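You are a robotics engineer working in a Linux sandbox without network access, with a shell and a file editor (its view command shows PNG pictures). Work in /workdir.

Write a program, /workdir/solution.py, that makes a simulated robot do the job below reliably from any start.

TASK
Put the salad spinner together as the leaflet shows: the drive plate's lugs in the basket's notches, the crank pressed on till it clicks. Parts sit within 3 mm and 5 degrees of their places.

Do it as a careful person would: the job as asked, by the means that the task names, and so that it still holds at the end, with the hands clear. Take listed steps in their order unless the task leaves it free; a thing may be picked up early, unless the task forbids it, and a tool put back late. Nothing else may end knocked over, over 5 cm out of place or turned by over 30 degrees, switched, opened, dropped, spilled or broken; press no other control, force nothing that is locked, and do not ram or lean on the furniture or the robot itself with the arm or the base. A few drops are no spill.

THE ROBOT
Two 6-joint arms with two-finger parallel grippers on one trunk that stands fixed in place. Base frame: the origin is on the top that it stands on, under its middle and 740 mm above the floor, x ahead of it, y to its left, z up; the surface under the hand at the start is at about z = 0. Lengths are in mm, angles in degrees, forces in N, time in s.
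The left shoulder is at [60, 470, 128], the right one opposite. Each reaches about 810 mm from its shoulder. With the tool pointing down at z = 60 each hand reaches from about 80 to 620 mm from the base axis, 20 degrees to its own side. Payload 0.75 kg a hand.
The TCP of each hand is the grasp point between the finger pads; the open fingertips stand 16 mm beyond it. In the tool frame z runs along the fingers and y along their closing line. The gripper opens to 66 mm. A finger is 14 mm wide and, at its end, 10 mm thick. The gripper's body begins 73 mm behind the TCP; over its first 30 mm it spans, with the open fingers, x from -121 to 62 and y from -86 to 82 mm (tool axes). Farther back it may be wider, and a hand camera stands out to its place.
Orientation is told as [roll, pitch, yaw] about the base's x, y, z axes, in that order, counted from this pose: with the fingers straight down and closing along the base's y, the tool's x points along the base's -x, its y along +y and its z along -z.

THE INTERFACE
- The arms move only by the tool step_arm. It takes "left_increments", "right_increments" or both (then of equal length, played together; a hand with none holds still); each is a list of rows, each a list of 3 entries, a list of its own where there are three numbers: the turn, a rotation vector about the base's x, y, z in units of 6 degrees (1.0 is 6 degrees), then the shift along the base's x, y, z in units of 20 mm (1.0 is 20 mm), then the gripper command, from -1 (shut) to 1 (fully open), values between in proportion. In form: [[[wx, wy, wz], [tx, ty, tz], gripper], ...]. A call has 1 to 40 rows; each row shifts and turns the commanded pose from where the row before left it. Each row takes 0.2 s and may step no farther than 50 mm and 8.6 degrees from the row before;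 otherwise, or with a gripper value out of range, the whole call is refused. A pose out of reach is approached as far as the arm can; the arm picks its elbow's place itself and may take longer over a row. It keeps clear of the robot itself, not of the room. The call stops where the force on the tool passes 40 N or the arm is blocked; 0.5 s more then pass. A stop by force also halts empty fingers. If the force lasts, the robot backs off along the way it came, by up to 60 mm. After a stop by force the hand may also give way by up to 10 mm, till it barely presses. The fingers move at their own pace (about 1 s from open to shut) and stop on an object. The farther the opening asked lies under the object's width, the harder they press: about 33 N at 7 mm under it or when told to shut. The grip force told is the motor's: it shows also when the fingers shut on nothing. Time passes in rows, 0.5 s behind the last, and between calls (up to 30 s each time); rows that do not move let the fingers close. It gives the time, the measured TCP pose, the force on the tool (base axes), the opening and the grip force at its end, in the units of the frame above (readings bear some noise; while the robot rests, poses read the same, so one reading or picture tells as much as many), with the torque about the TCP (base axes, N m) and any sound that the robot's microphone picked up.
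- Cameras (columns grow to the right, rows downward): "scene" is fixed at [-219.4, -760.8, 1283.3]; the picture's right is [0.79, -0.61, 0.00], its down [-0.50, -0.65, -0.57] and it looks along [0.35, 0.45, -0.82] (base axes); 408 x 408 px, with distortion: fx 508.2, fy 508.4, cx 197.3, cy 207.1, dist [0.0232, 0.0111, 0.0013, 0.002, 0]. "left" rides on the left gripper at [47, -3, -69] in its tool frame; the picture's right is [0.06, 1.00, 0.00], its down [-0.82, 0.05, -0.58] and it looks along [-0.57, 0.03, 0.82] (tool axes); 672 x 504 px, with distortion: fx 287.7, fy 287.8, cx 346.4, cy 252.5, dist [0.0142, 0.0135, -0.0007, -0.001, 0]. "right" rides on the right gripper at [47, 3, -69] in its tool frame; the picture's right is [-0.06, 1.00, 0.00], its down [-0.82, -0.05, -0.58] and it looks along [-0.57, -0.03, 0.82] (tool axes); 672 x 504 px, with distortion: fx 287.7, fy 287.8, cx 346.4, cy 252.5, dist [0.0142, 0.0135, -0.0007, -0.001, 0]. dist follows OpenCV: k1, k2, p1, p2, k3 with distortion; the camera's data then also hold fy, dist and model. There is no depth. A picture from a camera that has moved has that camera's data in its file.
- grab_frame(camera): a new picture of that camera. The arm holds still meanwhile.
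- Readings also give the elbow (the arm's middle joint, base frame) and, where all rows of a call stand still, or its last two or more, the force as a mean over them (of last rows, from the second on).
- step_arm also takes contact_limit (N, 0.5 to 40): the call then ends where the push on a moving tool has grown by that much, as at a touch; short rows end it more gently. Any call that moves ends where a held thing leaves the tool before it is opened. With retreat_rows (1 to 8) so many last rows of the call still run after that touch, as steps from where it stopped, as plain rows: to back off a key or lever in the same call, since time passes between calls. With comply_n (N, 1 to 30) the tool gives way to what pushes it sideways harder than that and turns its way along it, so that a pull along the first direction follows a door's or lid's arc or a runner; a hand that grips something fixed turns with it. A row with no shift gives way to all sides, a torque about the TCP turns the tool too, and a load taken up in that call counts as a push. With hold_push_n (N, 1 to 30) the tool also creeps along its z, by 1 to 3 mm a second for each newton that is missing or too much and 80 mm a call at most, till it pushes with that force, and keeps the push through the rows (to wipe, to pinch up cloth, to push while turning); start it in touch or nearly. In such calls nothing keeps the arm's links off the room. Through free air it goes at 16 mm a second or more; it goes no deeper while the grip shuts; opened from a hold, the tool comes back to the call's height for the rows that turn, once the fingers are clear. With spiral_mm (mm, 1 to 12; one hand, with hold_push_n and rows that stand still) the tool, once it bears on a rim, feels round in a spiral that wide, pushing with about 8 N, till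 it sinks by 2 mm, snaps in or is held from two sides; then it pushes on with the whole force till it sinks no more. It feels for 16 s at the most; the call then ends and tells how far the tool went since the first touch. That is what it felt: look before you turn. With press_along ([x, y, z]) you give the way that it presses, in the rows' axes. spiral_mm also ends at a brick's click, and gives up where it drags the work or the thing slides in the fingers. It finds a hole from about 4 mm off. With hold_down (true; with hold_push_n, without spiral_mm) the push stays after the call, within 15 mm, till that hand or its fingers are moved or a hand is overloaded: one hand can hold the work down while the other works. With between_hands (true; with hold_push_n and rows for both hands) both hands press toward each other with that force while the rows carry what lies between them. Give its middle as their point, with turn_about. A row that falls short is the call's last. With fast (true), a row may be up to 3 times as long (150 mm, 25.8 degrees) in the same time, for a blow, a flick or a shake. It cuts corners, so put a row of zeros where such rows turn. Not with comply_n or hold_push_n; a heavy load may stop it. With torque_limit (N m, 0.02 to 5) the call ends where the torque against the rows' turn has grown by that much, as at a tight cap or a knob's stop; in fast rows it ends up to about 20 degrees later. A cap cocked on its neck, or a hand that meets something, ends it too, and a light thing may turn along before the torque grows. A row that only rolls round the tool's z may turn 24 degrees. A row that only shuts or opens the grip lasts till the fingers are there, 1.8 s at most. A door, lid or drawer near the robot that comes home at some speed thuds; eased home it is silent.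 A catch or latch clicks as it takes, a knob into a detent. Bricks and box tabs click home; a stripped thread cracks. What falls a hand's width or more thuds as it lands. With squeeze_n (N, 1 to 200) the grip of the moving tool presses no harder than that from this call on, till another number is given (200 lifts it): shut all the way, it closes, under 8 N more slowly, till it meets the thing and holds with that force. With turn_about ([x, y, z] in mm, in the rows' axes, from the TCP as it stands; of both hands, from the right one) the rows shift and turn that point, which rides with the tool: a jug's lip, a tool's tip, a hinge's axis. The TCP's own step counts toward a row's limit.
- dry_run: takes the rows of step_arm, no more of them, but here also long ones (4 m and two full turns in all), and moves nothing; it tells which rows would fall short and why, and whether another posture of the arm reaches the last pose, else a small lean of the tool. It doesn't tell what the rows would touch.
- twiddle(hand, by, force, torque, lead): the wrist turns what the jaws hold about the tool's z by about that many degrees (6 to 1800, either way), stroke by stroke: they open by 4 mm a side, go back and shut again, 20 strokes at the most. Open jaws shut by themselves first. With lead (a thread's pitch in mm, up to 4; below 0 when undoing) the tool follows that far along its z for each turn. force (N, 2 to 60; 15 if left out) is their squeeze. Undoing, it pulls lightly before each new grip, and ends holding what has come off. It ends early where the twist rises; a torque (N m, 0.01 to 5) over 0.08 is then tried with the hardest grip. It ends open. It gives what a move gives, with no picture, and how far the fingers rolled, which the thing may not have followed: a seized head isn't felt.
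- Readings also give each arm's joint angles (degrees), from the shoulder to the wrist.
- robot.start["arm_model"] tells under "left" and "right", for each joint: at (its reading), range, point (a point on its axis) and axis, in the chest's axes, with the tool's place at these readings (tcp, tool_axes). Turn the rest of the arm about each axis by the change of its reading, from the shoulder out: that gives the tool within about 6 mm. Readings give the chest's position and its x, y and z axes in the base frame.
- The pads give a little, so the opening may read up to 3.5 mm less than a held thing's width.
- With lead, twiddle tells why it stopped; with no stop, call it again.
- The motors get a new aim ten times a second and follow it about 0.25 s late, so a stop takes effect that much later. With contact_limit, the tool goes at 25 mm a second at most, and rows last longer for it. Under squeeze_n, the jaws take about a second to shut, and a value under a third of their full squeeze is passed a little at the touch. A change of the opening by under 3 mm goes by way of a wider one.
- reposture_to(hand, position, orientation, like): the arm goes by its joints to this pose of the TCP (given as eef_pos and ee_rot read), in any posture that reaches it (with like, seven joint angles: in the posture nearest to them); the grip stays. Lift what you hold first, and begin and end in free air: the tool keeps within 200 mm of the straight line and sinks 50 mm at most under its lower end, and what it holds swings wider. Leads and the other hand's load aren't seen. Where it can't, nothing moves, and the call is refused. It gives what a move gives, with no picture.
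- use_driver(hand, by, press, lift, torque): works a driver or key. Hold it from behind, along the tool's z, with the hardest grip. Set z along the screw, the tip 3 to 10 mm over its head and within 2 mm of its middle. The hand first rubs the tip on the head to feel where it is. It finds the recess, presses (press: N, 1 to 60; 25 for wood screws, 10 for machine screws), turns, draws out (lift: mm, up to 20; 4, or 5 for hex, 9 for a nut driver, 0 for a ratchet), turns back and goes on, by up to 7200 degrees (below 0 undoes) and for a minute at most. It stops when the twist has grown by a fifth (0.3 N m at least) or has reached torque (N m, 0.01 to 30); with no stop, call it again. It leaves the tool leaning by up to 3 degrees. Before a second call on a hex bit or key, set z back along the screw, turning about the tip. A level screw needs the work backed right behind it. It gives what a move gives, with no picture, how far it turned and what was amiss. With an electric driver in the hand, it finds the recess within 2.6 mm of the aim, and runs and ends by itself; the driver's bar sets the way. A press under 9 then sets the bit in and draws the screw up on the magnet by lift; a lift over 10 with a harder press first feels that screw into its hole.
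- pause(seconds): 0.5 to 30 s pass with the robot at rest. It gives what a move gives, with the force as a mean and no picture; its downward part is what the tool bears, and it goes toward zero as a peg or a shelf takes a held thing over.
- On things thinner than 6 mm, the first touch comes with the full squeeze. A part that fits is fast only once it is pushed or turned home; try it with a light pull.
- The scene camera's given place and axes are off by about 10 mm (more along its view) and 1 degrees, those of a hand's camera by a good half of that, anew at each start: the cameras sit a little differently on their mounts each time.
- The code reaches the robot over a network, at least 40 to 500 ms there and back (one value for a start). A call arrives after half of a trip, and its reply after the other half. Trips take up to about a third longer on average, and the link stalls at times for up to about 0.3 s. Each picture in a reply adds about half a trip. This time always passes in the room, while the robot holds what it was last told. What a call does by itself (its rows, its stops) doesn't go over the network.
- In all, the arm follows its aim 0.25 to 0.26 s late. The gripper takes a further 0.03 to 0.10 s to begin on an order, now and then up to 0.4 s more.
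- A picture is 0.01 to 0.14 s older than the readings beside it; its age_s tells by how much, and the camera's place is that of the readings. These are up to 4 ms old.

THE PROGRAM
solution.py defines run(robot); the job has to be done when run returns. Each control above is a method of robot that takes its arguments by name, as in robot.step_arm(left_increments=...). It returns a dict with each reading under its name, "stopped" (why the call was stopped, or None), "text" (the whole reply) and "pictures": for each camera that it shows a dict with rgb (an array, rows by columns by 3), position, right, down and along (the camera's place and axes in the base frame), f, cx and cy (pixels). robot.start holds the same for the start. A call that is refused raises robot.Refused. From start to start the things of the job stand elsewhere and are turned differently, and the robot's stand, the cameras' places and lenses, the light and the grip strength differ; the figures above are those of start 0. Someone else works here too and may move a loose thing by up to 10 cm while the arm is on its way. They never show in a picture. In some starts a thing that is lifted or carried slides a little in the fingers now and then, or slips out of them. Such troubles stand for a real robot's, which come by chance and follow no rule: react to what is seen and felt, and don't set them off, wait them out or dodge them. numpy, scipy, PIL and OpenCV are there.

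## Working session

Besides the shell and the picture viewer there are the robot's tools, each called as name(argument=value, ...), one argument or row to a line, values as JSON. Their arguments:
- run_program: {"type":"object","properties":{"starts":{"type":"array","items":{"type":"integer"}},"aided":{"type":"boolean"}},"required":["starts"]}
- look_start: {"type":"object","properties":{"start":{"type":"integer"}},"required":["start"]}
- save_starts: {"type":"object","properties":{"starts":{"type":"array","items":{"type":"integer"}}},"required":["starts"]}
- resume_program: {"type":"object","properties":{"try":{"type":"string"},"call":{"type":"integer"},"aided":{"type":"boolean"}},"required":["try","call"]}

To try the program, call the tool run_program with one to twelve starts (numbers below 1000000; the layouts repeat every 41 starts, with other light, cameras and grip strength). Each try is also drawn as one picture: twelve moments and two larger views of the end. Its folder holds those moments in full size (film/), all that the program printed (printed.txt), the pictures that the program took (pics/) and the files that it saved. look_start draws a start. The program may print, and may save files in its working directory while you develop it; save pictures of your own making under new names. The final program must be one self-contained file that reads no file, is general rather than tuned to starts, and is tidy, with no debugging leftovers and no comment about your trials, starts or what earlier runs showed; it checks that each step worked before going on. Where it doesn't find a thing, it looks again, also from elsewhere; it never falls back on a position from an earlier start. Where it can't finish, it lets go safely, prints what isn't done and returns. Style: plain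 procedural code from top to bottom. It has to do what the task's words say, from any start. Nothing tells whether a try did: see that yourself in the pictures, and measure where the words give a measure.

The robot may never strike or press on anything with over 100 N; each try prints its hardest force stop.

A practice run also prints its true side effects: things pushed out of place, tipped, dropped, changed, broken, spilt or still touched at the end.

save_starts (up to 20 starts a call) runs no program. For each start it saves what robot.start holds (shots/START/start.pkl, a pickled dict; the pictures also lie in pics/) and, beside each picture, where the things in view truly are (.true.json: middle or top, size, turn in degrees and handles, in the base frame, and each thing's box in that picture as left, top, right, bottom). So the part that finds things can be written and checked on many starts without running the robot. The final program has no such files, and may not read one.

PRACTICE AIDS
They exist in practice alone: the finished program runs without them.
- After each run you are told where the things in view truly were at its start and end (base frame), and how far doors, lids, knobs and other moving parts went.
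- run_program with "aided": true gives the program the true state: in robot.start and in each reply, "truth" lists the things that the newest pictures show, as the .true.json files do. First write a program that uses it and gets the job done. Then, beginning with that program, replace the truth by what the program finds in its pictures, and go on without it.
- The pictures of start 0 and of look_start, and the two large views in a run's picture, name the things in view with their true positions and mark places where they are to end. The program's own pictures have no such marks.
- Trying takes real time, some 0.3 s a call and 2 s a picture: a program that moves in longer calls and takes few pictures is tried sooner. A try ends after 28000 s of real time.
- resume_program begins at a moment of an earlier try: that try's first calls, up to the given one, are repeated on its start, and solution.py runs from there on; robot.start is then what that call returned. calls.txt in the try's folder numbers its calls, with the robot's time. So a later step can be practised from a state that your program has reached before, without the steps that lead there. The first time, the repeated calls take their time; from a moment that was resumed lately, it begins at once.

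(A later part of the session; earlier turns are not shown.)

View /workdir/pics/a.png

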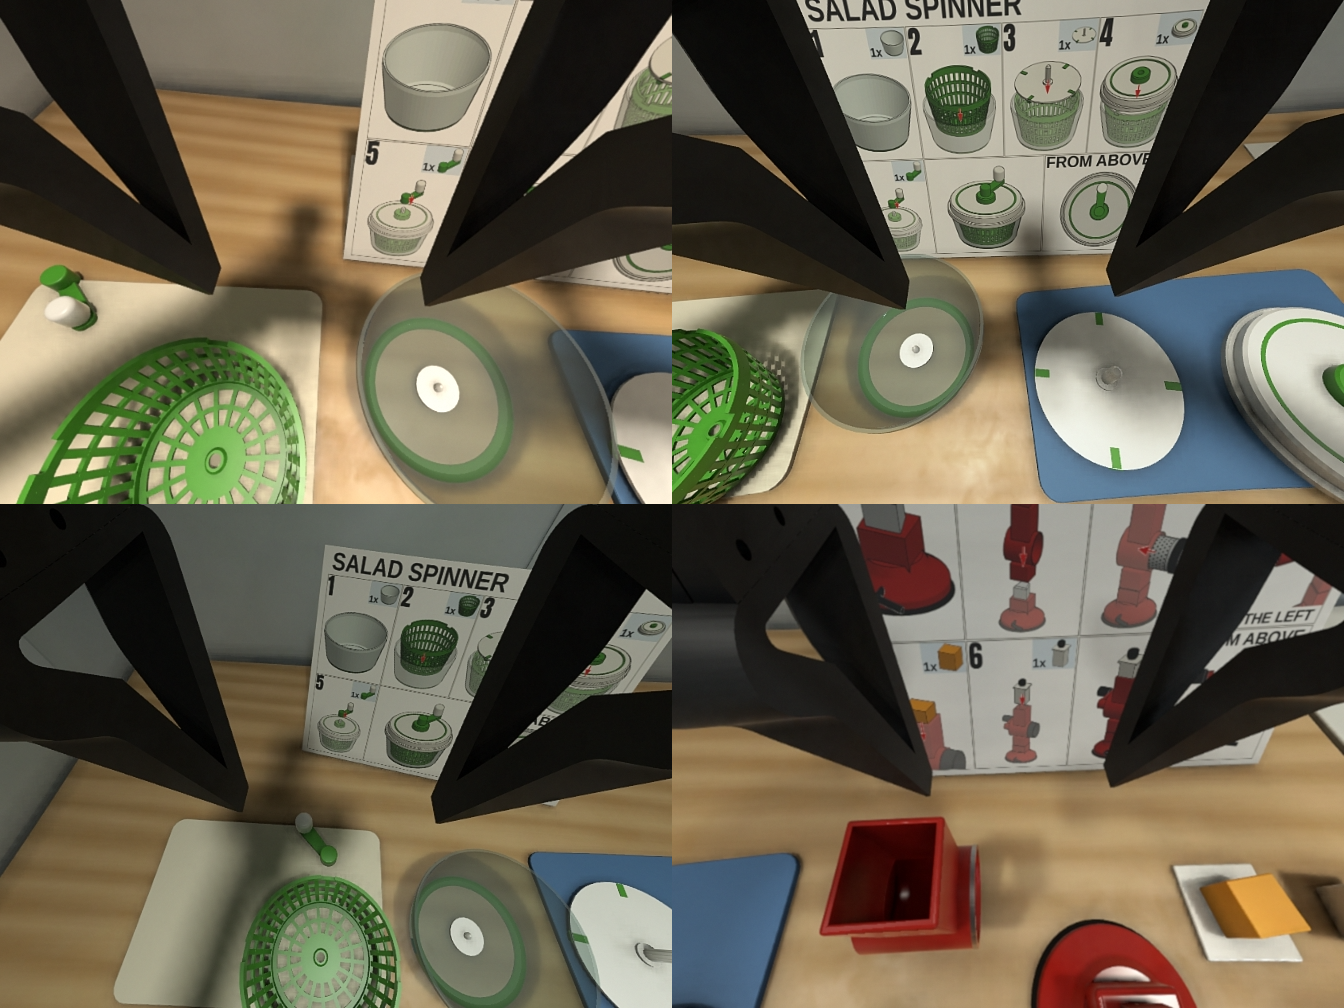

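```bash
cd /workdir; mkdir -p dev; cat > dev/base0.py <<'EOF'
import numpy as np, json, pickle
from scipy.spatial.transform import Rotation as Rot
R0=np.diag([-1.,1,-1])
def rotm(rpy): return Rot.from_euler('xyz',rpy,degrees=True).as_matrix()@R0
S={}
def upd(r):
    S['r']=r
    return r
def pose(h):
    r=S['r']; return np.array(r[h+'_eef_pos']), rotm(r[h+'_ee_rot'])
def rows(dp,dR,g,v=40,w=8):
    rv=np.degrees(Rot.from_matrix(dR).as_rotvec())
    n=int(max(1,np.ceil(np.linalg.norm(dp)/v),np.ceil(np.linalg.norm(rv)/w)))
    return [[list(rv/n/6),list(dp/n/20),g] for _ in range(n)]
def go(robot,h,p,rpy,g=1,**kw):
    p0,Rc=pose(h)
    rr=rows(np.array(p)-p0,rotm(rpy)@Rc.T,g)
    r=upd(robot.step_arm(**{h+'_increments':rr},**kw))
    print('go',h,p,rpy,'->',r[h+'_eef_pos'],r[h+'_ee_rot'],r[h+'_wrist_force'],r['stopped'],r['clock'],r[h+'_joint angles'])
    return r
EOF
cat dev/base0.py > solution.py; cat >> solution.py <<'EOF'
def run(robot):
    upd(robot.start)
    print(robot.start.keys())
    print(robot.start['truth'])
    r=upd(robot.step_arm(left_increments=[[[0,0,0],[0,0,0],1]]))
    print(r.keys()); print(r['text']); print(r['pictures'].keys())
    for i in range(3):
        r=upd(robot.step_arm(left_increments=[[[0,0,0],[0,0,0],1]]))
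        print(r['left_eef_pos'],r['left_ee_rot'],r['clock'])
    r=upd(robot.step_arm(left_increments=[[[0,0,0],[0,0,1],1]]))
    print(r['left_eef_pos'],r['left_ee_rot'],r['clock'])
    for i in range(5):
        r=upd(robot.step_arm(left_increments=[[[0,0,0],[0.1,0,0],1]]))
        print(r['left_eef_pos'],r['left_ee_rot'],r['clock'])
    for i in range(5):
        r=upd(robot.step_arm(left_increments=[[[0,0,0],[0,0.1,0],1]]))
        print(r['left_eef_pos'],r['left_ee_rot'],r['clock'])
    r=robot.grab_frame(camera='left'); print(r.keys()); print(r['text']); print(r.get('truth'))
    go(robot,'left',[250,243,200],[0,0,0]); robot.grab_frame(camera='left')
    go(robot,'left',[200,243,150],[0,0,0]); robot.grab_frame(camera='left')
    go(robot,'left',[250,441,150],[0,0,0]); robot.grab_frame(camera='left')
    go(robot,'left',[250,441,80],[0,0,0]); robot.grab_frame(camera='left')
    go(robot,'left',[250,441,200],[0,0,0]); robot.grab_frame(camera='left')
    go(robot,'right',[400,-97,260],[0,-30,0]); robot.grab_frame(camera='right')
    go(robot,'right',[240,-39,160],[0,0,0]); robot.grab_frame(camera='right')
    go(robot,'right',[240,-231,160],[0,0,0]); robot.grab_frame(camera='right')
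    go(robot,'right',[260,-231,90],[0,0,0]); robot.grab_frame(camera='right')
    go(robot,'right',[280,-464,160],[0,0,0]); robot.grab_frame(camera='right')
    go(robot,'right',[300,-464,90],[0,0,0]); robot.grab_frame(camera='right')
    print(robot.dry_run(right_increments=[[[0,0,0],[0,30,3],1]])['text'])
EOF
```

```text
(no output)
```

run_program(
  starts=[0],
  aided=true,
)

```text
start 0: the program ran to its end; ended at 33 s after 39 calls; force stops 0; side effects: none; picture: runs/004_start0/film.png
truly, at the start (base frame, mm): spinner bowl middle [288.0, -39.0, 43.0], turned -89.0 degrees; spinner basket middle [252.0, 243.0, 52.0], turned -60.0 degrees; drive plate middle [282.0, -231.0, 31.0], turned -99.0 degrees; spinner lid middle [319.0, -464.0, 29.0], turned -46.0 degrees; spinner crank middle [268.0, 441.0, 19.0], turned -118.0 degrees; cream cutting board middle [321.0, 223.0, 4.0], turned -92.0 degrees; blue cutting board middle [294.0, -341.0, 4.0], turned -89.0 degrees; salad spinner leaflet middle [597.0, -97.0, 133.0], turned -90.0 degrees
truly, at the end (base frame, mm): spinner bowl middle [288.0, -39.0, 43.0], turned -89.0 degrees; spinner basket middle [252.0, 243.0, 52.0], turned -60.0 degrees; drive plate middle [282.0, -231.0, 31.0], turned -99.0 degrees; spinner lid middle [319.0, -464.0, 29.0], turned -46.0 degrees; spinner crank middle [268.0, 441.0, 19.0], turned -118.0 degrees; blue cutting board middle [294.0, -341.0, 4.0], turned -89.0 degrees; grater crank middle [256.0, -645.0, 12.0], turned 162.0 degrees; grater housing middle [370.0, -660.0, 76.0], turned -90.0 degrees; cream cutting board middle [321.0, 223.0, 4.0], turned -92.0 degrees; cheese grater leaflet middle [594.0, -790.0, 133.0], turned -90.0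 degrees
p_z': [8.0, 54.0]}, {'name': 'spinner lid', 'centre': [319.0, -464.0, 29.0], 'size': [182.0, 182.0, 42.0], 'yaw': -46.0, 'tilt': 0, 'foot_top_z': [8.0, 50.0]}, {'name': 'spinner crank', 'centre': [268.0, 441.0, 19.0], 'size': [24.0, 79.0, 38.0], 'yaw': -118.0, 'tilt': 0, 'foot_top_z': [0.0, 38.0]}, {'name': 'cream cutting board', 'centre': [321.0, 223.0, 4.0], 'size': [306.0, 206.0, 8.0], 'yaw': -92.0, 'tilt': 0, 'foot_top_z': [0.0, 8.0]}, {'name': 'blue cutting board', 'centre': [294.0, -341.0, 4.0], 'size': [386.0, 206.0, 8.0], 'yaw': -89.0, 'tilt': 0, 'foot_top_z': [0.0, 8.0]}, {'name': 'salad spinner leaflet', 'centre': [597.0, -97.0, 133.0], 'size': [420.0, 193.0, 265.0], 'yaw': -90.0, 'tilt': 0, 'foot_top_z': [0.0, 265.0]}]
go left [250, 243, 200] [0, 0, 0] -> [249.8, 246.0, 204.3] [0.1, 0.0, 0.1] [7.7, -7.9, 3.9] None 14.8 [49.8, -12.1, 0.0, 107.8, 0.0, 84.3, 49.8]
go left [200, 243, 150] [0, 0, 0] -> [199.1, 243.4, 149.8] [0.2, -0.3, 0.1] [6.9, -11.1, 2.8] None 16.3 [58.6, -15.4, 0.0, 121.5, -0.3, 73.9, 58.8]
go left [250, 441, 150] [0, 0, 0] -> [248.4, 441.5, 152.3] [-1.3, 0.0, -0.6] [8.9, -1.7, 0.8] None 18.4 [7.3, -30.9, 0.0, 133.2, 1.3, 77.6, 6.3]
go left [250, 441, 80] [0, 0, 0] -> [251.3, 442.4, 86.0] [-0.5, -1.1, 0.2] [0.3, 0.1, 6.7] None 19.7 [7.8, -25.8, 0.0, 143.3, 0.4, 61.4, 7.8]
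go left [250, 441, 200] [0, 0, 0] -> [250.8, 439.7, 188.4] [0.6, 1.9, 0.3] [2.3, 0.9, -6.8] None 21.2 [9.3, -30.0, 0.0, 125.6, -0.2, 86.4, 9.6]
go right [400, -97, 260] [0, -30, 0] -> [397.1, -98.5, 259.8] [0.0, -29.8, 0.6] [-8.9, -14.1, -8.3] None 23.2 [57.3, 16.5, 0.0, 66.9, -24.8, 80.1, 57.3]
go right [240, -39, 160] [0, 0, 0] -> [245.3, -38.0, 168.4] [0.4, -1.4, -0.4] [1.1, 3.2, 5.5] None 25.1 [67.3, 22.0, 0.0, 71.1, -1.1, 86.1, 67.7]
go right [240, -231, 160] [0, 0, 0] -> [237.8, -230.1, 150.2] [-1.3, 1.3, -0.2] [6.8, 10.4, 1.9] None 27.0 [53.3, -8.1, 0.0, 114.3, 0.3, 75.6, 53.4]
go right [260, -231, 90] [0, 0, 0] -> [258.1, -231.5, 101.2] [1.6, -0.9, 0.0] [0.3, 1.8, 6.0] None 28.4 [50.0, -4.9, 0.0, 120.8, 0.4, 62.3, 49.8]
go right [280, -464, 160] [0, 0, 0] -> [278.0, -464.5, 149.5] [0.0, 2.0, 0.2] [1.0, -0.1, -8.4] None 30.7 [1.4, -23.4, 0.0, 128.5, 0.1, 77.0, 1.1]
go right [300, -464, 90] [0, 0, 0] -> [302.2, -465.0, 102.1] [0.0, -1.8, 0.1] [1.1, -1.7, 5.6] None 32.0 [1.2, -17.6, 0.0, 133.4, 0.0, 62.5, 1.0]
right hand would fall short: row 1 (row 1: the arm is stretched; short by 94.0 mm and 0.0 degrees; no clear posture reaches the last pose from here)
```

```bash
cd /workdir; ls runs/004_start0 runs/004_start0/pics; cut -c1-600 runs/004_start0/printed.txt | head -70; cat runs/004_start0/calls.txt | cut -c1-200 | head -20
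```

```text
runs/004_start0:
calls.txt
film
film.png
pics
printed.txt
solution.py

runs/004_start0/pics:
000_left.json
000_left.png
000_right.json
000_right.png
000_scene.json
000_scene.png
018_left.json
018_left.png
020_left.json
020_left.png
023_left.json
023_left.png
025_left.json
025_left.png
027_left.json
027_left.png
029_left.json
029_left.png
032_right.json
032_right.png
034_right.json
034_right.png
037_right.json
037_right.png
039_right.json
039_right.png
041_right.json
041_right.png
043_right.json
043_right.png
dict_keys(['stopped', 'text', 'clock', 'left_eef_pos', 'left_ee_rot', 'left_wrist_force', 'left_torque', 'left_finger_gap', 'left_grip_force', 'left_joint angles', 'left_elbow', 'right_eef_pos', 'right_ee_rot', 'right_wrist_force', 'right_torque', 'right_finger_gap', 'right_grip_force', 'right_joint angles', 'right_elbow', 'chest position', 'chest axes', 'truth', 'pictures', 'arm_model'])
[{'name': 'spinner bowl', 'centre': [288.0, -39.0, 43.0], 'size': [172.0, 172.0, 85.0], 'yaw': -89.0, 'tilt': 0, 'foot_top_z': [0.0, 85.0]}, {'name': 'spinner basket', 'centre': [252.0, 243.0, 52.0], 'size': [152.0, 152.0, 88.0], 'yaw': -60.0, 'tilt': 0, 'foot_top_z': [8.0, 96.0]}, {'name': 'drive plate', 'centre': [282.0, -231.0, 31.0], 'size': [153.0, 153.0, 46.0], 'yaw': -99.0, 'tilt': 0, 'foot_top_z': [8.0, 54.0]}, {'name': 'spinner lid', 'centre': [319.0, -464.0, 29.0], 'size': [182.0, 182.0, 42.0], 'yaw': -46.0, 'tilt': 0, 'foot_top_z': [8.0, 50.0]}, {'name': 'spinner crank', 'centre': [
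dict_keys(['stopped', 'text', 'clock', 'left_eef_pos', 'left_ee_rot', 'left_wrist_force', 'left_mean force', 'left_torque', 'left_finger_gap', 'left_grip_force', 'left_joint angles', 'left_elbow', 'right_eef_pos', 'right_ee_rot', 'right_wrist_force', 'right_mean force', 'right_torque', 'right_finger_gap', 'right_grip_force', 'right_joint angles', 'right_elbow', "left joints allow a turn about the tool's z of", 'chest position', 'chest axes', 'truth', 'pictures'])
clock: 0.8
left_eef_pos: [323.1, 145.0, 237.1]
left_ee_rot: [0.5, 0.5, 0.0]
left_wrist_force: [-4.2, 4.0, -3.1]
left_mean force: [-3.42, 3.74, -3.32]
left_torque: [-0.14, -0.21, 0.02]
left_finger_gap: 66.1
left_grip_force: 0.1
left_joint angles: [51.0, 12.3, 0.0, 72.3, 0.1, 96.1, 50.9]
left_elbow: [139.3, 376.0, 407.8]
right_eef_pos: [319.9, -151.3, 237.4]
right_ee_rot: [-0.4, 0.5, 0.1]
right_wrist_force: [-5.1, -5.9, -5.3]
right_mean force: [-4.45, -4.98, -4.93]
right_torque: [0.28, -0.24, -0.01]
right_finger_gap: 66.0
right_grip_force: 0.0
right_joint angles: [50.7, 10.8, 0.0, 74.3, 0.2, 95.6, 50.7]
right_elbow: [132.8, -381.9, 414.9]
left joints allow a turn about the tool's z of: [220.0, -120.0]
chest position: [-0.2, -0.1, 128.2]
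chest axes: [[1.0, 0.0, 0.0], [0.0, 1.0, 0.0], [0.0, 0.0, 1.0]]
dict_keys([])
[323.1, 145.0, 237.2] [0.5, 0.5, 0.0] 1.7
[323.2, 145.0, 237.3] [0.5, 0.5, 0.0] 2.6
[323.2, 145.0, 237.4] [0.5, 0.5, 0.0] 3.4
[322.3, 146.7, 258.3] [0.3, 0.3, 0.1] 4.4
[323.4, 145.8, 259.5] [0.3, 0.2, 0.1] 5.3
[325.0, 145.6, 259.5] [0.3, 0.2, 0.1] 6.2
[327.1, 146.3, 259.5] [0.3, 0.2, 0.0] 7.0
[328.7, 146.0, 260.3] [0.3, 0.2, 0.0] 7.9
[330.7, 147.0, 259.9] [0.3, 0.2, 0.0] 8.8
[331.6, 147.2, 259.8] [0.3, 0.2, 0.0] 9.6
[332.7, 148.3, 260.0] [0.3, 0.2, 0.0] 10.5
[333.7, 149.0, 259.3] [0.4, 0.3, 0.1] 11.4
[334.1, 150.6, 257.9] [0.6, 0.4, 0.1] 12.2
[334.3, 152.0, 254.3] [1.0, 0.7, 0.1] 13.1
dict_keys(['stopped', 'text', 'taken', 'truth', 'pictures'])
taken
[{'name': 'spinner bowl', 'centre': [288.0, -39.0, 43.0], 'size': [172.0, 172.0, 85.0], 'yaw': -89.0, 'tilt': 0, 'foot_top_z': [0.0, 85.0]}, {'name': 'spinner basket', 'centre': [252.0, 243.0, 52.0], 'size': [152.0, 152.0, 88.0], 'yaw': -60.0, 'tilt': 0, 'foot_top_z': [8.0, 96.0]}, {'name': 'drive plate', 'centre': [282.0, -231.0, 31.0], 'size': [153.0, 153.0, 46.0], 'yaw': -99.0, 'tilt': 0, 'foot_top_z': [8.0, 54.0]}, {'name': 'spinner lid', 'centre': [319.0, -464.0, 29.0], 'size': [182.0, 182.0, 42.0], 'yaw': -46.0, 'tilt': 0, 'foot_top_z': [8.0, 50.0]}, {'name': 'spinner crank', 'centre': [
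go left [250, 243, 200] [0, 0, 0] -> [249.8, 246.0, 204.3] [0.1, 0.0, 0.1] [7.7, -7.9, 3.9] None 14.8 [49.8, -12.1, 0.0, 107.8, 0.0, 84.3, 49.8]
go left [200, 243, 150] [0, 0, 0] -> [199.1, 243.4, 149.8] [0.2, -0.3, 0.1] [6.9, -11.1, 2.8] None 16.3 [58.6, -15.4, 0.0, 121.5, -0.3, 73.9, 58.8]
go left [250, 441, 150] [0, 0, 0] -> [248.4, 441.5, 152.3] [-1.3, 0.0, -0.6] [8.9, -1.7, 0.8] None 18.4 [7.3, -30.9, 0.0, 133.2, 1.3, 77.6, 6.3]
go left [250, 441, 80] [0, 0, 0] -> [251.3, 442.4, 86.0] [-0.5, -1.1, 0.2] [0.3, 0.1, 6.7] None 19.7 [7.8, -25.8, 0.0, 143.3, 0.4, 61.4, 7.8]
go left [250, 441, 200] [0, 0, 0] -> [250.8, 439.7, 188.4] [0.6, 1.9, 0.3] [2.3, 0.9, -6.8] None 21.2 [9.3, -30.0, 0.0, 125.6, -0.2, 86.4, 9.6]
go right [400, -97, 260] [0, -30, 0] -> [397.1, -98.5, 259.8] [0.0, -29.8, 0.6] [-8.9, -14.1, -8.3] None 23.2 [57.3, 16.5, 0.0, 66.9, -24.8, 80.1, 57.3]
go right [240, -39, 160] [0, 0, 0] -> [245.3, -38.0, 168.4] [0.4, -1.4, -0.4] [1.1, 3.2, 5.5] None 25.1 [67.3, 22.0, 0.0, 71.1, -1.1, 86.1, 67.7]
go right [240, -231, 160] [0, 0, 0] -> [237.8, -230.1, 150.2] [-1.3, 1.3, -0.2] [6.8, 10.4, 1.9] None 27.0 [53.3, -8.1, 0.0, 114.3, 0.3, 75.6, 53.4]
go right [260, -231, 90] [0, 0, 0] -> [258.1, -231.5, 101.2] [1.6, -0.9, 0.0] [0.3, 1.8, 6.0] None 28.4 [50.0, -4.9, 0.0, 120.8, 0.4, 62.3, 49.8]
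go right [280, -464, 160] [0, 0, 0] -> [278.0, -464.5, 149.5] [0.0, 2.0, 0.2] [1.0, -0.1, -8.4] None 30.7 [1.4, -23.4, 0.0, 128.5, 0.1, 77.0, 1.1]
go right [300, -464, 90] [0, 0, 0] -> [302.2, -465.0, 102.1] [0.0, -1.8, 0.1] [1.1, -1.7, 5.6] None 32.0 [1.2, -17.6, 0.0, 133.4, 0.0, 62.5, 1.0]
right hand would fall short: row 1 (row 1: the arm is stretched; short by 94.0 mm and 0.0 degrees; no clear posture reaches the last pose from here)
1 0.8 s step_arm
2 1.7 s step_arm
3 2.6 s step_arm
4 3.4 s step_arm
5 4.4 s step_arm
6 5.3 s step_arm
7 6.2 s step_arm
8 7.0 s step_arm
9 7.9 s step_arm
10 8.8 s step_arm
11 9.6 s step_arm
12 10.5 s step_arm
13 11.4 s step_arm
14 12.2 s step_arm
15 13.1 s step_arm
16 13.3 s grab_frame
17 14.8 s step_arm
18 15.0 s grab_frame
19 16.3 s step_arm
20 16.4 s grab_frame
```

```bash
cd /workdir; cat > dev/mont.py <<'EOF'
import sys
from PIL import Image, ImageDraw
def mont(files,out,cols=2,rot=True,scale=1):
    ims=[Image.open(f).convert('RGB') for f in files]
    w,h=[int(x*scale) for x in ims[0].size]
    M=Image.new('RGB',(w*cols,h*((len(ims)+cols-1)//cols)))
    for i,(f,im) in enumerate(zip(files,ims)):
        if rot and 'scene' not in f: im=im.rotate(180)
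        im=im.resize((int(im.size[0]*scale),int(im.size[1]*scale)),Image.LANCZOS)
        ImageDraw.Draw(im).text((4,4),f[-40:],fill=(255,255,0))
        M.paste(im,(w*(i%cols),h*(i//cols)))
    M.save(out)
if __name__=='__main__':
    a=sys.argv[1:]
    mont(a[3:],a[0],int(a[1]),True,float(a[2]))
EOF
P=runs/004_start0/pics; python3 dev/mont.py pics/a.png 2 1 $P/020* $P/023* 2>/dev/null; python3 dev/mont.py pics/a.png 2 1 $P/0{20,23,25,27}_left.png; python3 dev/mont.py pics/b.png 2 1 $P/0{34,37,39,41}_right.png;  python3 dev/mont.py pics/c.png 1 2 $P/032_right.png
```

```text
(no output)
```

View /workdir/pics/a.png

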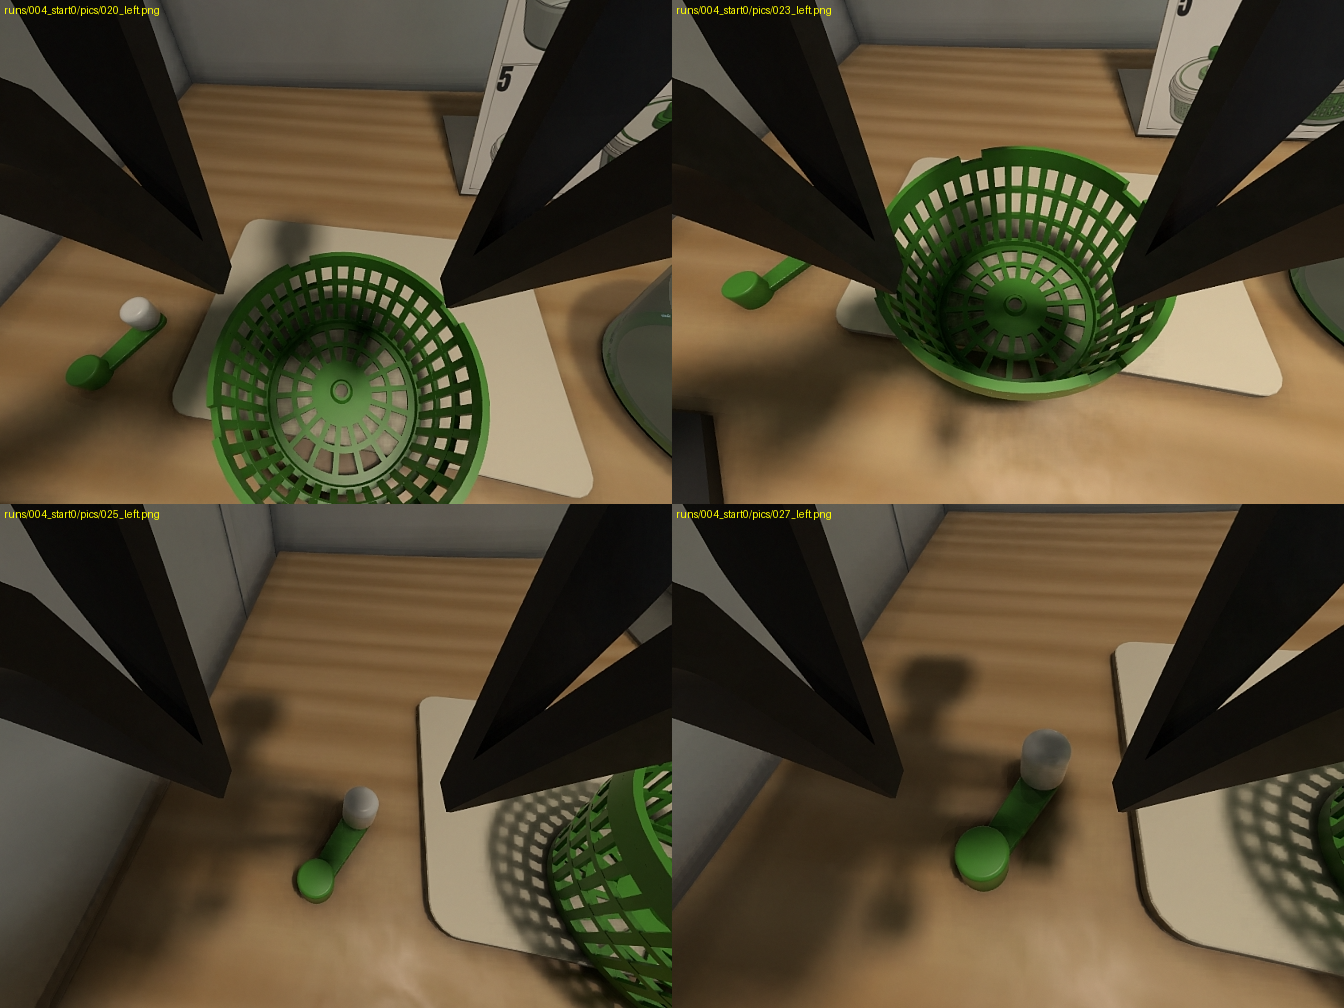

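View /workdir/pics/b.png

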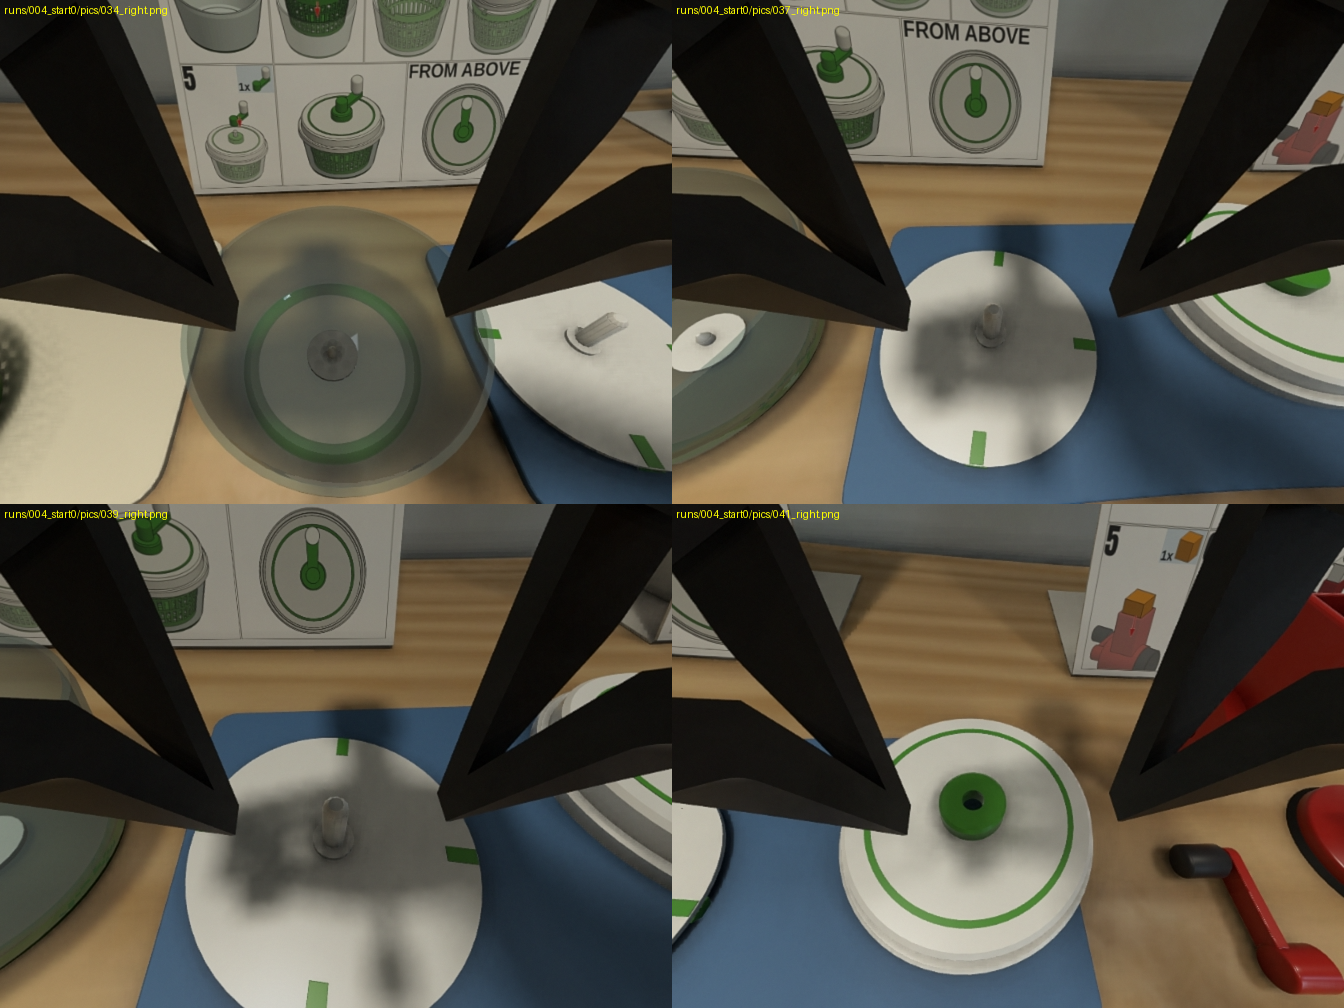

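View /workdir/pics/c.png

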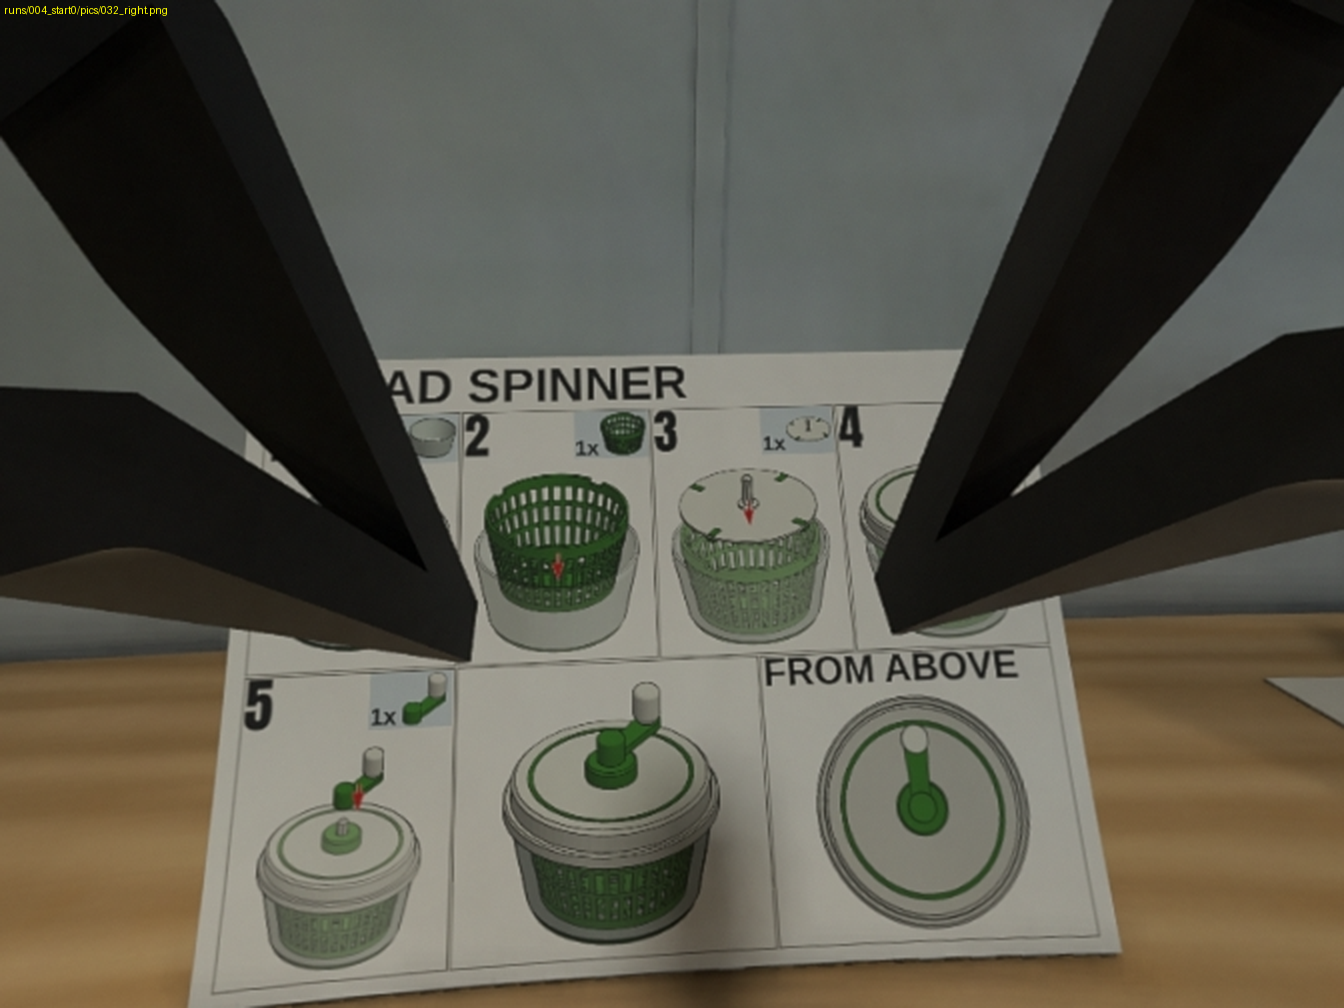

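```bash
cd /workdir; cat > dev/crop.py <<'EOF'
import sys
from PIL import Image, ImageDraw, ImageEnhance
# crop.py out cols size file:cx,cy,half[,gain] ...   (coordinates in the 180-rotated picture)
out=sys.argv[1]; cols=int(sys.argv[2]); N=int(sys.argv[3]); it=sys.argv[4:]
M=Image.new('RGB',(N*cols,N*((len(it)+cols-1)//cols)))
for i,a in enumerate(it):
    f,c=a.split(':'); c=[float(x) for x in c.split(',')]
    im=Image.open(f).convert('RGB')
    if 'scene' not in f and 'film' not in f: im=im.rotate(180)
    im=im.crop((c[0]-c[2],c[1]-c[2],c[0]+c[2],c[1]+c[2])).resize((N,N),Image.BICUBIC)
    if len(c)>3: im=ImageEnhance.Brightness(im).enhance(c[3])
    ImageDraw.Draw(im).text((4,4),f[-30:],fill=(255,255,0))
    M.paste(im,(N*(i%cols),N*(i//cols)))
M.save(out)
EOF
P=runs/004_start0/pics; python3 dev/crop.py pics/a.png 3 440 $P/039_right.png:335,325,45,2 $P/034_right.png:598,330,45,1.2 $P/037_right.png:35,340,45,1.3 $P/043_right.png:300,300,100,1.5 $P/023_left.png:343,303,45,2 $P/027_left.png:340,305,90,1.8
```

```text
(no output)
```

View /workdir/pics/a.png

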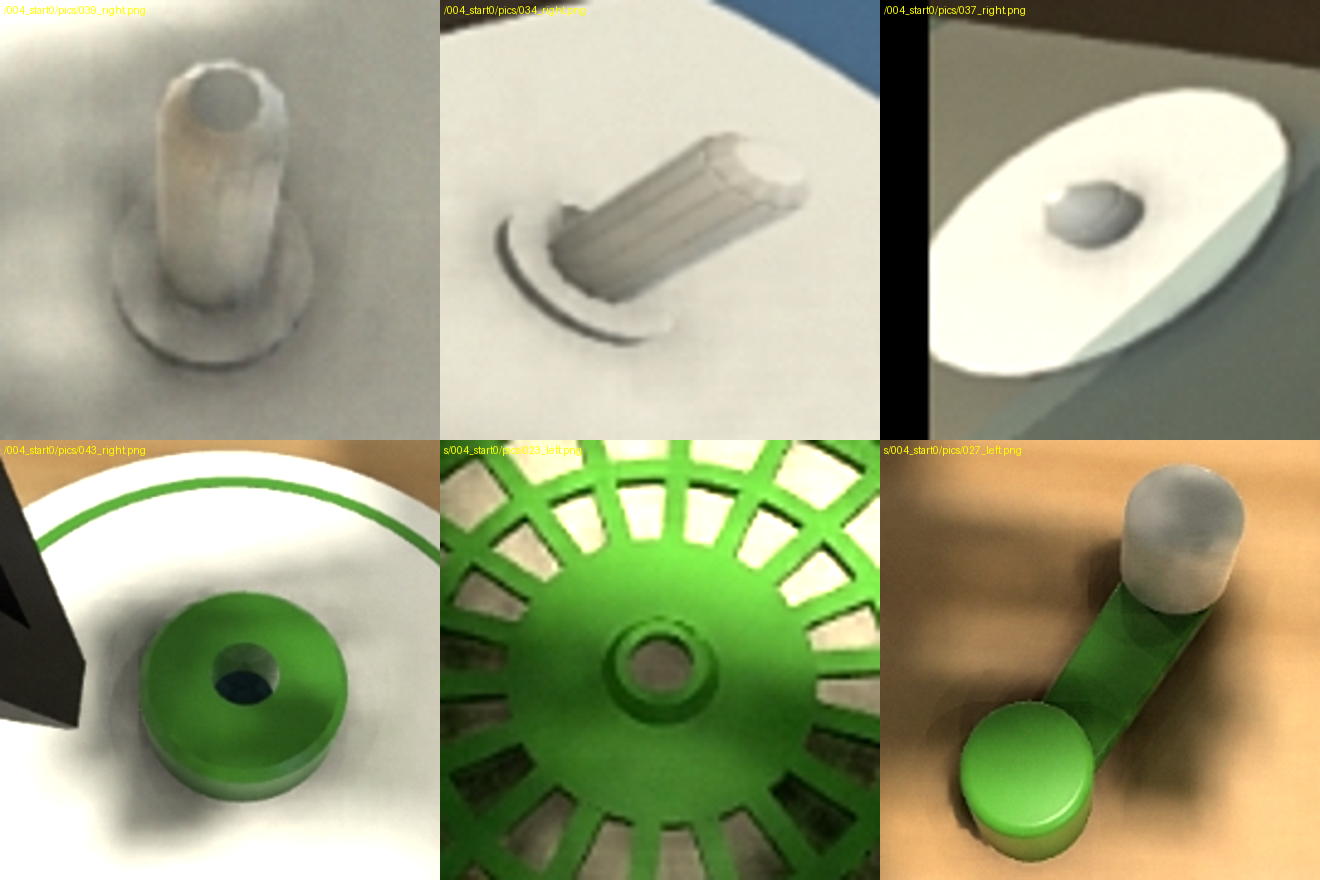

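View /workdir/runs/004_start0/film.png

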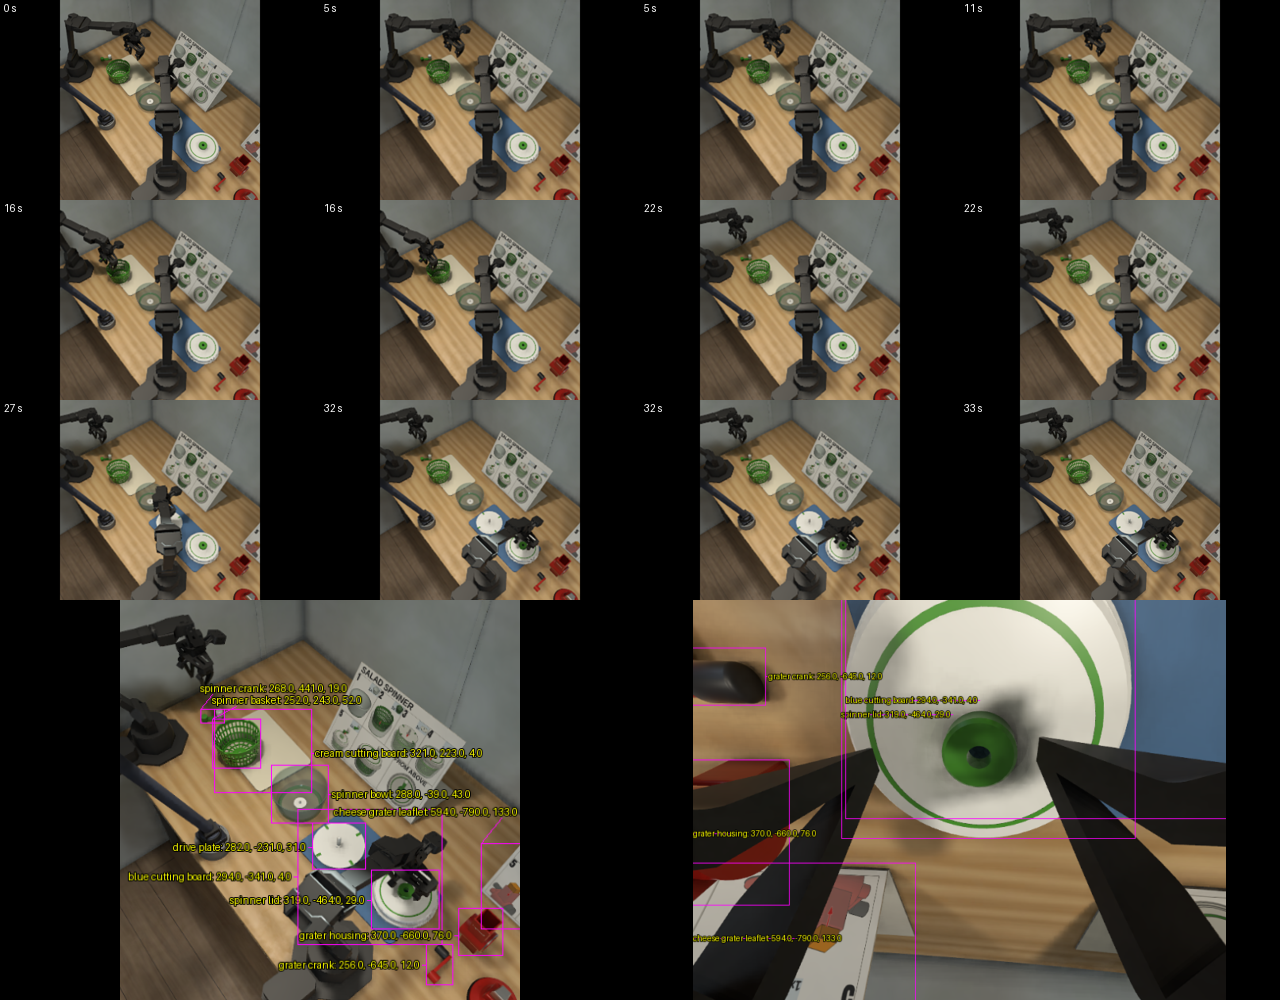

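```bash
cd /workdir; cat dev/base0.py > solution.py; cat >> solution.py <<'EOF'
def run(robot):
    upd(robot.start)
    rng=np.random.default_rng(1)
    C={h:list(pose(h)) for h in ('left','right')}
    log=[]
    def strip(r): return {k:v for k,v in r.items() if k not in('pictures','text','truth')}
    def both(T,extra=0,v=40):
        n=1
        for h in T:
            dp=T[h][0]-C[h][0]; rv=np.degrees(Rot.from_matrix(T[h][1]@C[h][1].T).as_rotvec())
            n=int(max(n,np.ceil(np.linalg.norm(dp)/v),np.ceil(np.linalg.norm(rv)/8)))
        kw={}
        for h in T:
            dp=T[h][0]-C[h][0]; rv=np.degrees(Rot.from_matrix(T[h][1]@C[h][1].T).as_rotvec())
            kw[h+'_increments']=[[list(rv/n/6),list(dp/n/20),1]]*n+[[[0,0,0],[0,0,0],1]]*extra
            C[h]=[T[h][0].copy(),T[h][1].copy()]
        r=upd(robot.step_arm(**kw))
        if r['stopped']: print(r['text'])
        log.append(dict(C={h:(C[h][0].copy(),C[h][1].copy()) for h in C},r=strip(r),n=n,extra=extra))
    for (p,rpy) in [([280,200,230],[0,0,-40]),([250,400,200],[0,0,0]),([290,130,230],[0,-25,-55])]:
        B={'left':[np.array(p,float),rotm(rpy)],'right':[np.array([p[0],-p[1],p[2]],float),rotm([-rpy[0],rpy[1],-rpy[2]])]}
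        both(B,2)
        for i in range(45):
            a=[20,8,3][i//15]
            T={h:[B[h][0]+rng.uniform(-a,a,3),Rot.from_rotvec(np.radians(rng.uniform(-a,a,3)/4)).as_matrix()@B[h][1]] for h in B}
            both(T,extra=i%2*2,v=10)
    pickle.dump(dict(start=strip(robot.start),log=log),open('fric.pkl','wb'))
EOF
```

```text
(no output)
```

run_program(
  starts=[0,3],
)

```text
start 0: the program ran to its end; ended at 183 s after 138 calls; force stops 0; side effects: none; picture: runs/005_start0/film.png
truly, at the start (base frame, mm): spinner bowl middle [288.0, -39.0, 43.0], turned -89.0 degrees; spinner basket middle [252.0, 243.0, 52.0], turned -60.0 degrees; drive plate middle [282.0, -231.0, 31.0], turned -99.0 degrees; spinner lid middle [319.0, -464.0, 29.0], turned -46.0 degrees; spinner crank middle [268.0, 441.0, 19.0], turned -118.0 degrees; cream cutting board middle [321.0, 223.0, 4.0], turned -92.0 degrees; blue cutting board middle [294.0, -341.0, 4.0], turned -89.0 degrees; salad spinner leaflet middle [597.0, -97.0, 133.0], turned -90.0 degrees
truly, at the end (base frame, mm): spinner bowl middle [288.0, -39.0, 43.0], turned -89.0 degrees; spinner basket middle [252.0, 243.0, 52.0], turned -60.0 degrees; drive plate middle [282.0, -231.0, 31.0], turned -99.0 degrees; spinner lid middle [319.0, -464.0, 29.0], turned -46.0 degrees; spinner crank middle [268.0, 441.0, 19.0], turned -118.0 degrees; cream cutting board middle [321.0, 223.0, 4.0], turned -92.0 degrees; blue cutting board middle [294.0, -341.0, 4.0], turned -89.0 degrees; salad spinner leaflet middle [597.0, -97.0, 133.0], turned -90.0 degrees
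clock: 72.3
left_eef_pos: [242.4, 383.1, 214.7]
left_ee_rot: [4.2, -1.9, -2.8]
left_wrist_force: [-1.5, 0.8, -2.1]
left_mean force: [10.62, -3.3, 5.9]
left_torque: [-0.03, -0.14, -0.02]
left_finger_gap: 66.1
left_grip_force: 0.1
left_joint angles: [30.0, -29.8, 0.0, 120.6, -4.6, 89.4, 27.3]
left_elbow: [-25.1, 517.1, 417.5]
right_eef_pos: [246.7, -416.5, 211.0]
right_ee_rot: [-0.7, 0.8, 3.8]
right_wrist_force: [0.9, 0.6, 2.7]
right_mean force: [9.16, 4.39, 3.91]
right_torque: [-0.17, 0.37, -0.02]
right_finger_gap: 66.0
right_grip_force: 0.1
right_joint angles: [16.5, -30.8, 0.0, 121.9, -0.5, 89.9, 12.7]
right_elbow: [-39.0, -499.9, 416.3]
left joints allow a turn about the tool's z of: [200.0, -140.0]
right joints allow a turn about the tool's z of: [160.0, -180.0]
the left upper arm leant on something, up to 46 N
chest position: [-0.2, -0.1, 128.2]
chest axes: [[1.0, 0.0, 0.0], [0.0, 1.0, 0.0], [0.0, 0.0, 1.0]]
hardest press of base, trunk or arm so far: 46 N
stops so far: 1
stopped in row 5 (left hand): the arm was blocked (upper arm on something outside); the commanded pose is now the measured one

start 3: the program ran to its end; ended at 193 s after 138 calls; force stops 0; side effects: none; picture: runs/005_start3/film.png
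truly, at the start (base frame, mm): spinner bowl middle [279.0, 7.0, 43.0], turned -92.0 degrees; spinner basket middle [276.0, 216.0, 52.0], turned -67.0 degrees; drive plate middle [202.0, -191.0, 31.0], turned 5.0 degrees; spinner lid middle [346.0, -425.0, 29.0], turned 119.0 degrees; spinner crank middle [270.0, 391.0, 27.0], turned 53.0 degrees; cream cutting board middle [268.0, 289.0, 4.0], turned -87.0 degrees; blue cutting board middle [298.0, -293.0, 4.0], turned -88.0 degrees; salad spinner leaflet middle [564.0, 52.0, 133.0], turned -78.0 degrees
truly, at the end (base frame, mm): spinner bowl middle [279.0, 7.0, 43.0], turned -92.0 degrees; spinner basket middle [276.0, 216.0, 52.0], turned -67.0 degrees; drive plate middle [202.0, -191.0, 31.0], turned 5.0 degrees; spinner lid middle [346.0, -425.0, 29.0], turned 119.0 degrees; spinner crank middle [270.0, 391.0, 27.0], turned 53.0 degrees; blue cutting board middle [298.0, -293.0, 4.0], turned -88.0 degrees; cream cutting board middle [268.0, 289.0, 4.0], turned -87.0 degrees; salad spinner leaflet middle [564.0, 52.0, 133.0], turned -78.0 degrees
```

```bash
cd /workdir; ls runs/005_start0 runs/005_start0/film; sed -n 50,56p runs/005_start0/calls.txt; python3 dev/mont.py pics/a.png 3 1.1 shots/{13,22,41,82}/pics/000_scene.png 2>/dev/null
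```

```text
runs/005_start0:
calls.txt
film
film.png
fric.pkl
pics
printed.txt
solution.py

runs/005_start0/film:
00_0s.png
01_18s.png
02_30s.png
03_47s.png
04_58s.png
05_76s.png
06_88s.png
07_106s.png
08_119s.png
09_142s.png
10_159s.png
11_183s.png
50 67.6 s step_arm
51 69.1 s step_arm
52 70.5 s step_arm
53 72.3 s step_arm
54 74.0 s step_arm
55 76.1 s step_arm
56 77.5 s step_arm
```

save_starts(
  starts=[41,82,123,164,205,246,54,95,63,104],
)

```text
shots/41: start.pkl, pics/000_scene.true.json, pics/000_right.true.json, pics/000_left.true.json
shots/82: start.pkl, pics/000_scene.true.json, pics/000_right.true.json, pics/000_left.true.json
shots/123: start.pkl, pics/000_scene.true.json, pics/000_right.true.json, pics/000_left.true.json
shots/164: start.pkl, pics/000_scene.true.json, pics/000_right.true.json, pics/000_left.true.json
shots/205: start.pkl, pics/000_scene.true.json, pics/000_right.true.json, pics/000_left.true.json
shots/246: start.pkl, pics/000_scene.true.json, pics/000_right.true.json, pics/000_left.true.json
shots/54: start.pkl, pics/000_scene.true.json, pics/000_right.true.json, pics/000_left.true.json
shots/95: start.pkl, pics/000_scene.true.json, pics/000_right.true.json, pics/000_left.true.json
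shots/63: start.pkl, pics/000_scene.true.json, pics/000_right.true.json, pics/000_left.true.json
shots/104: start.pkl, pics/000_scene.true.json, pics/000_right.true.json, pics/000_left.true.json
```

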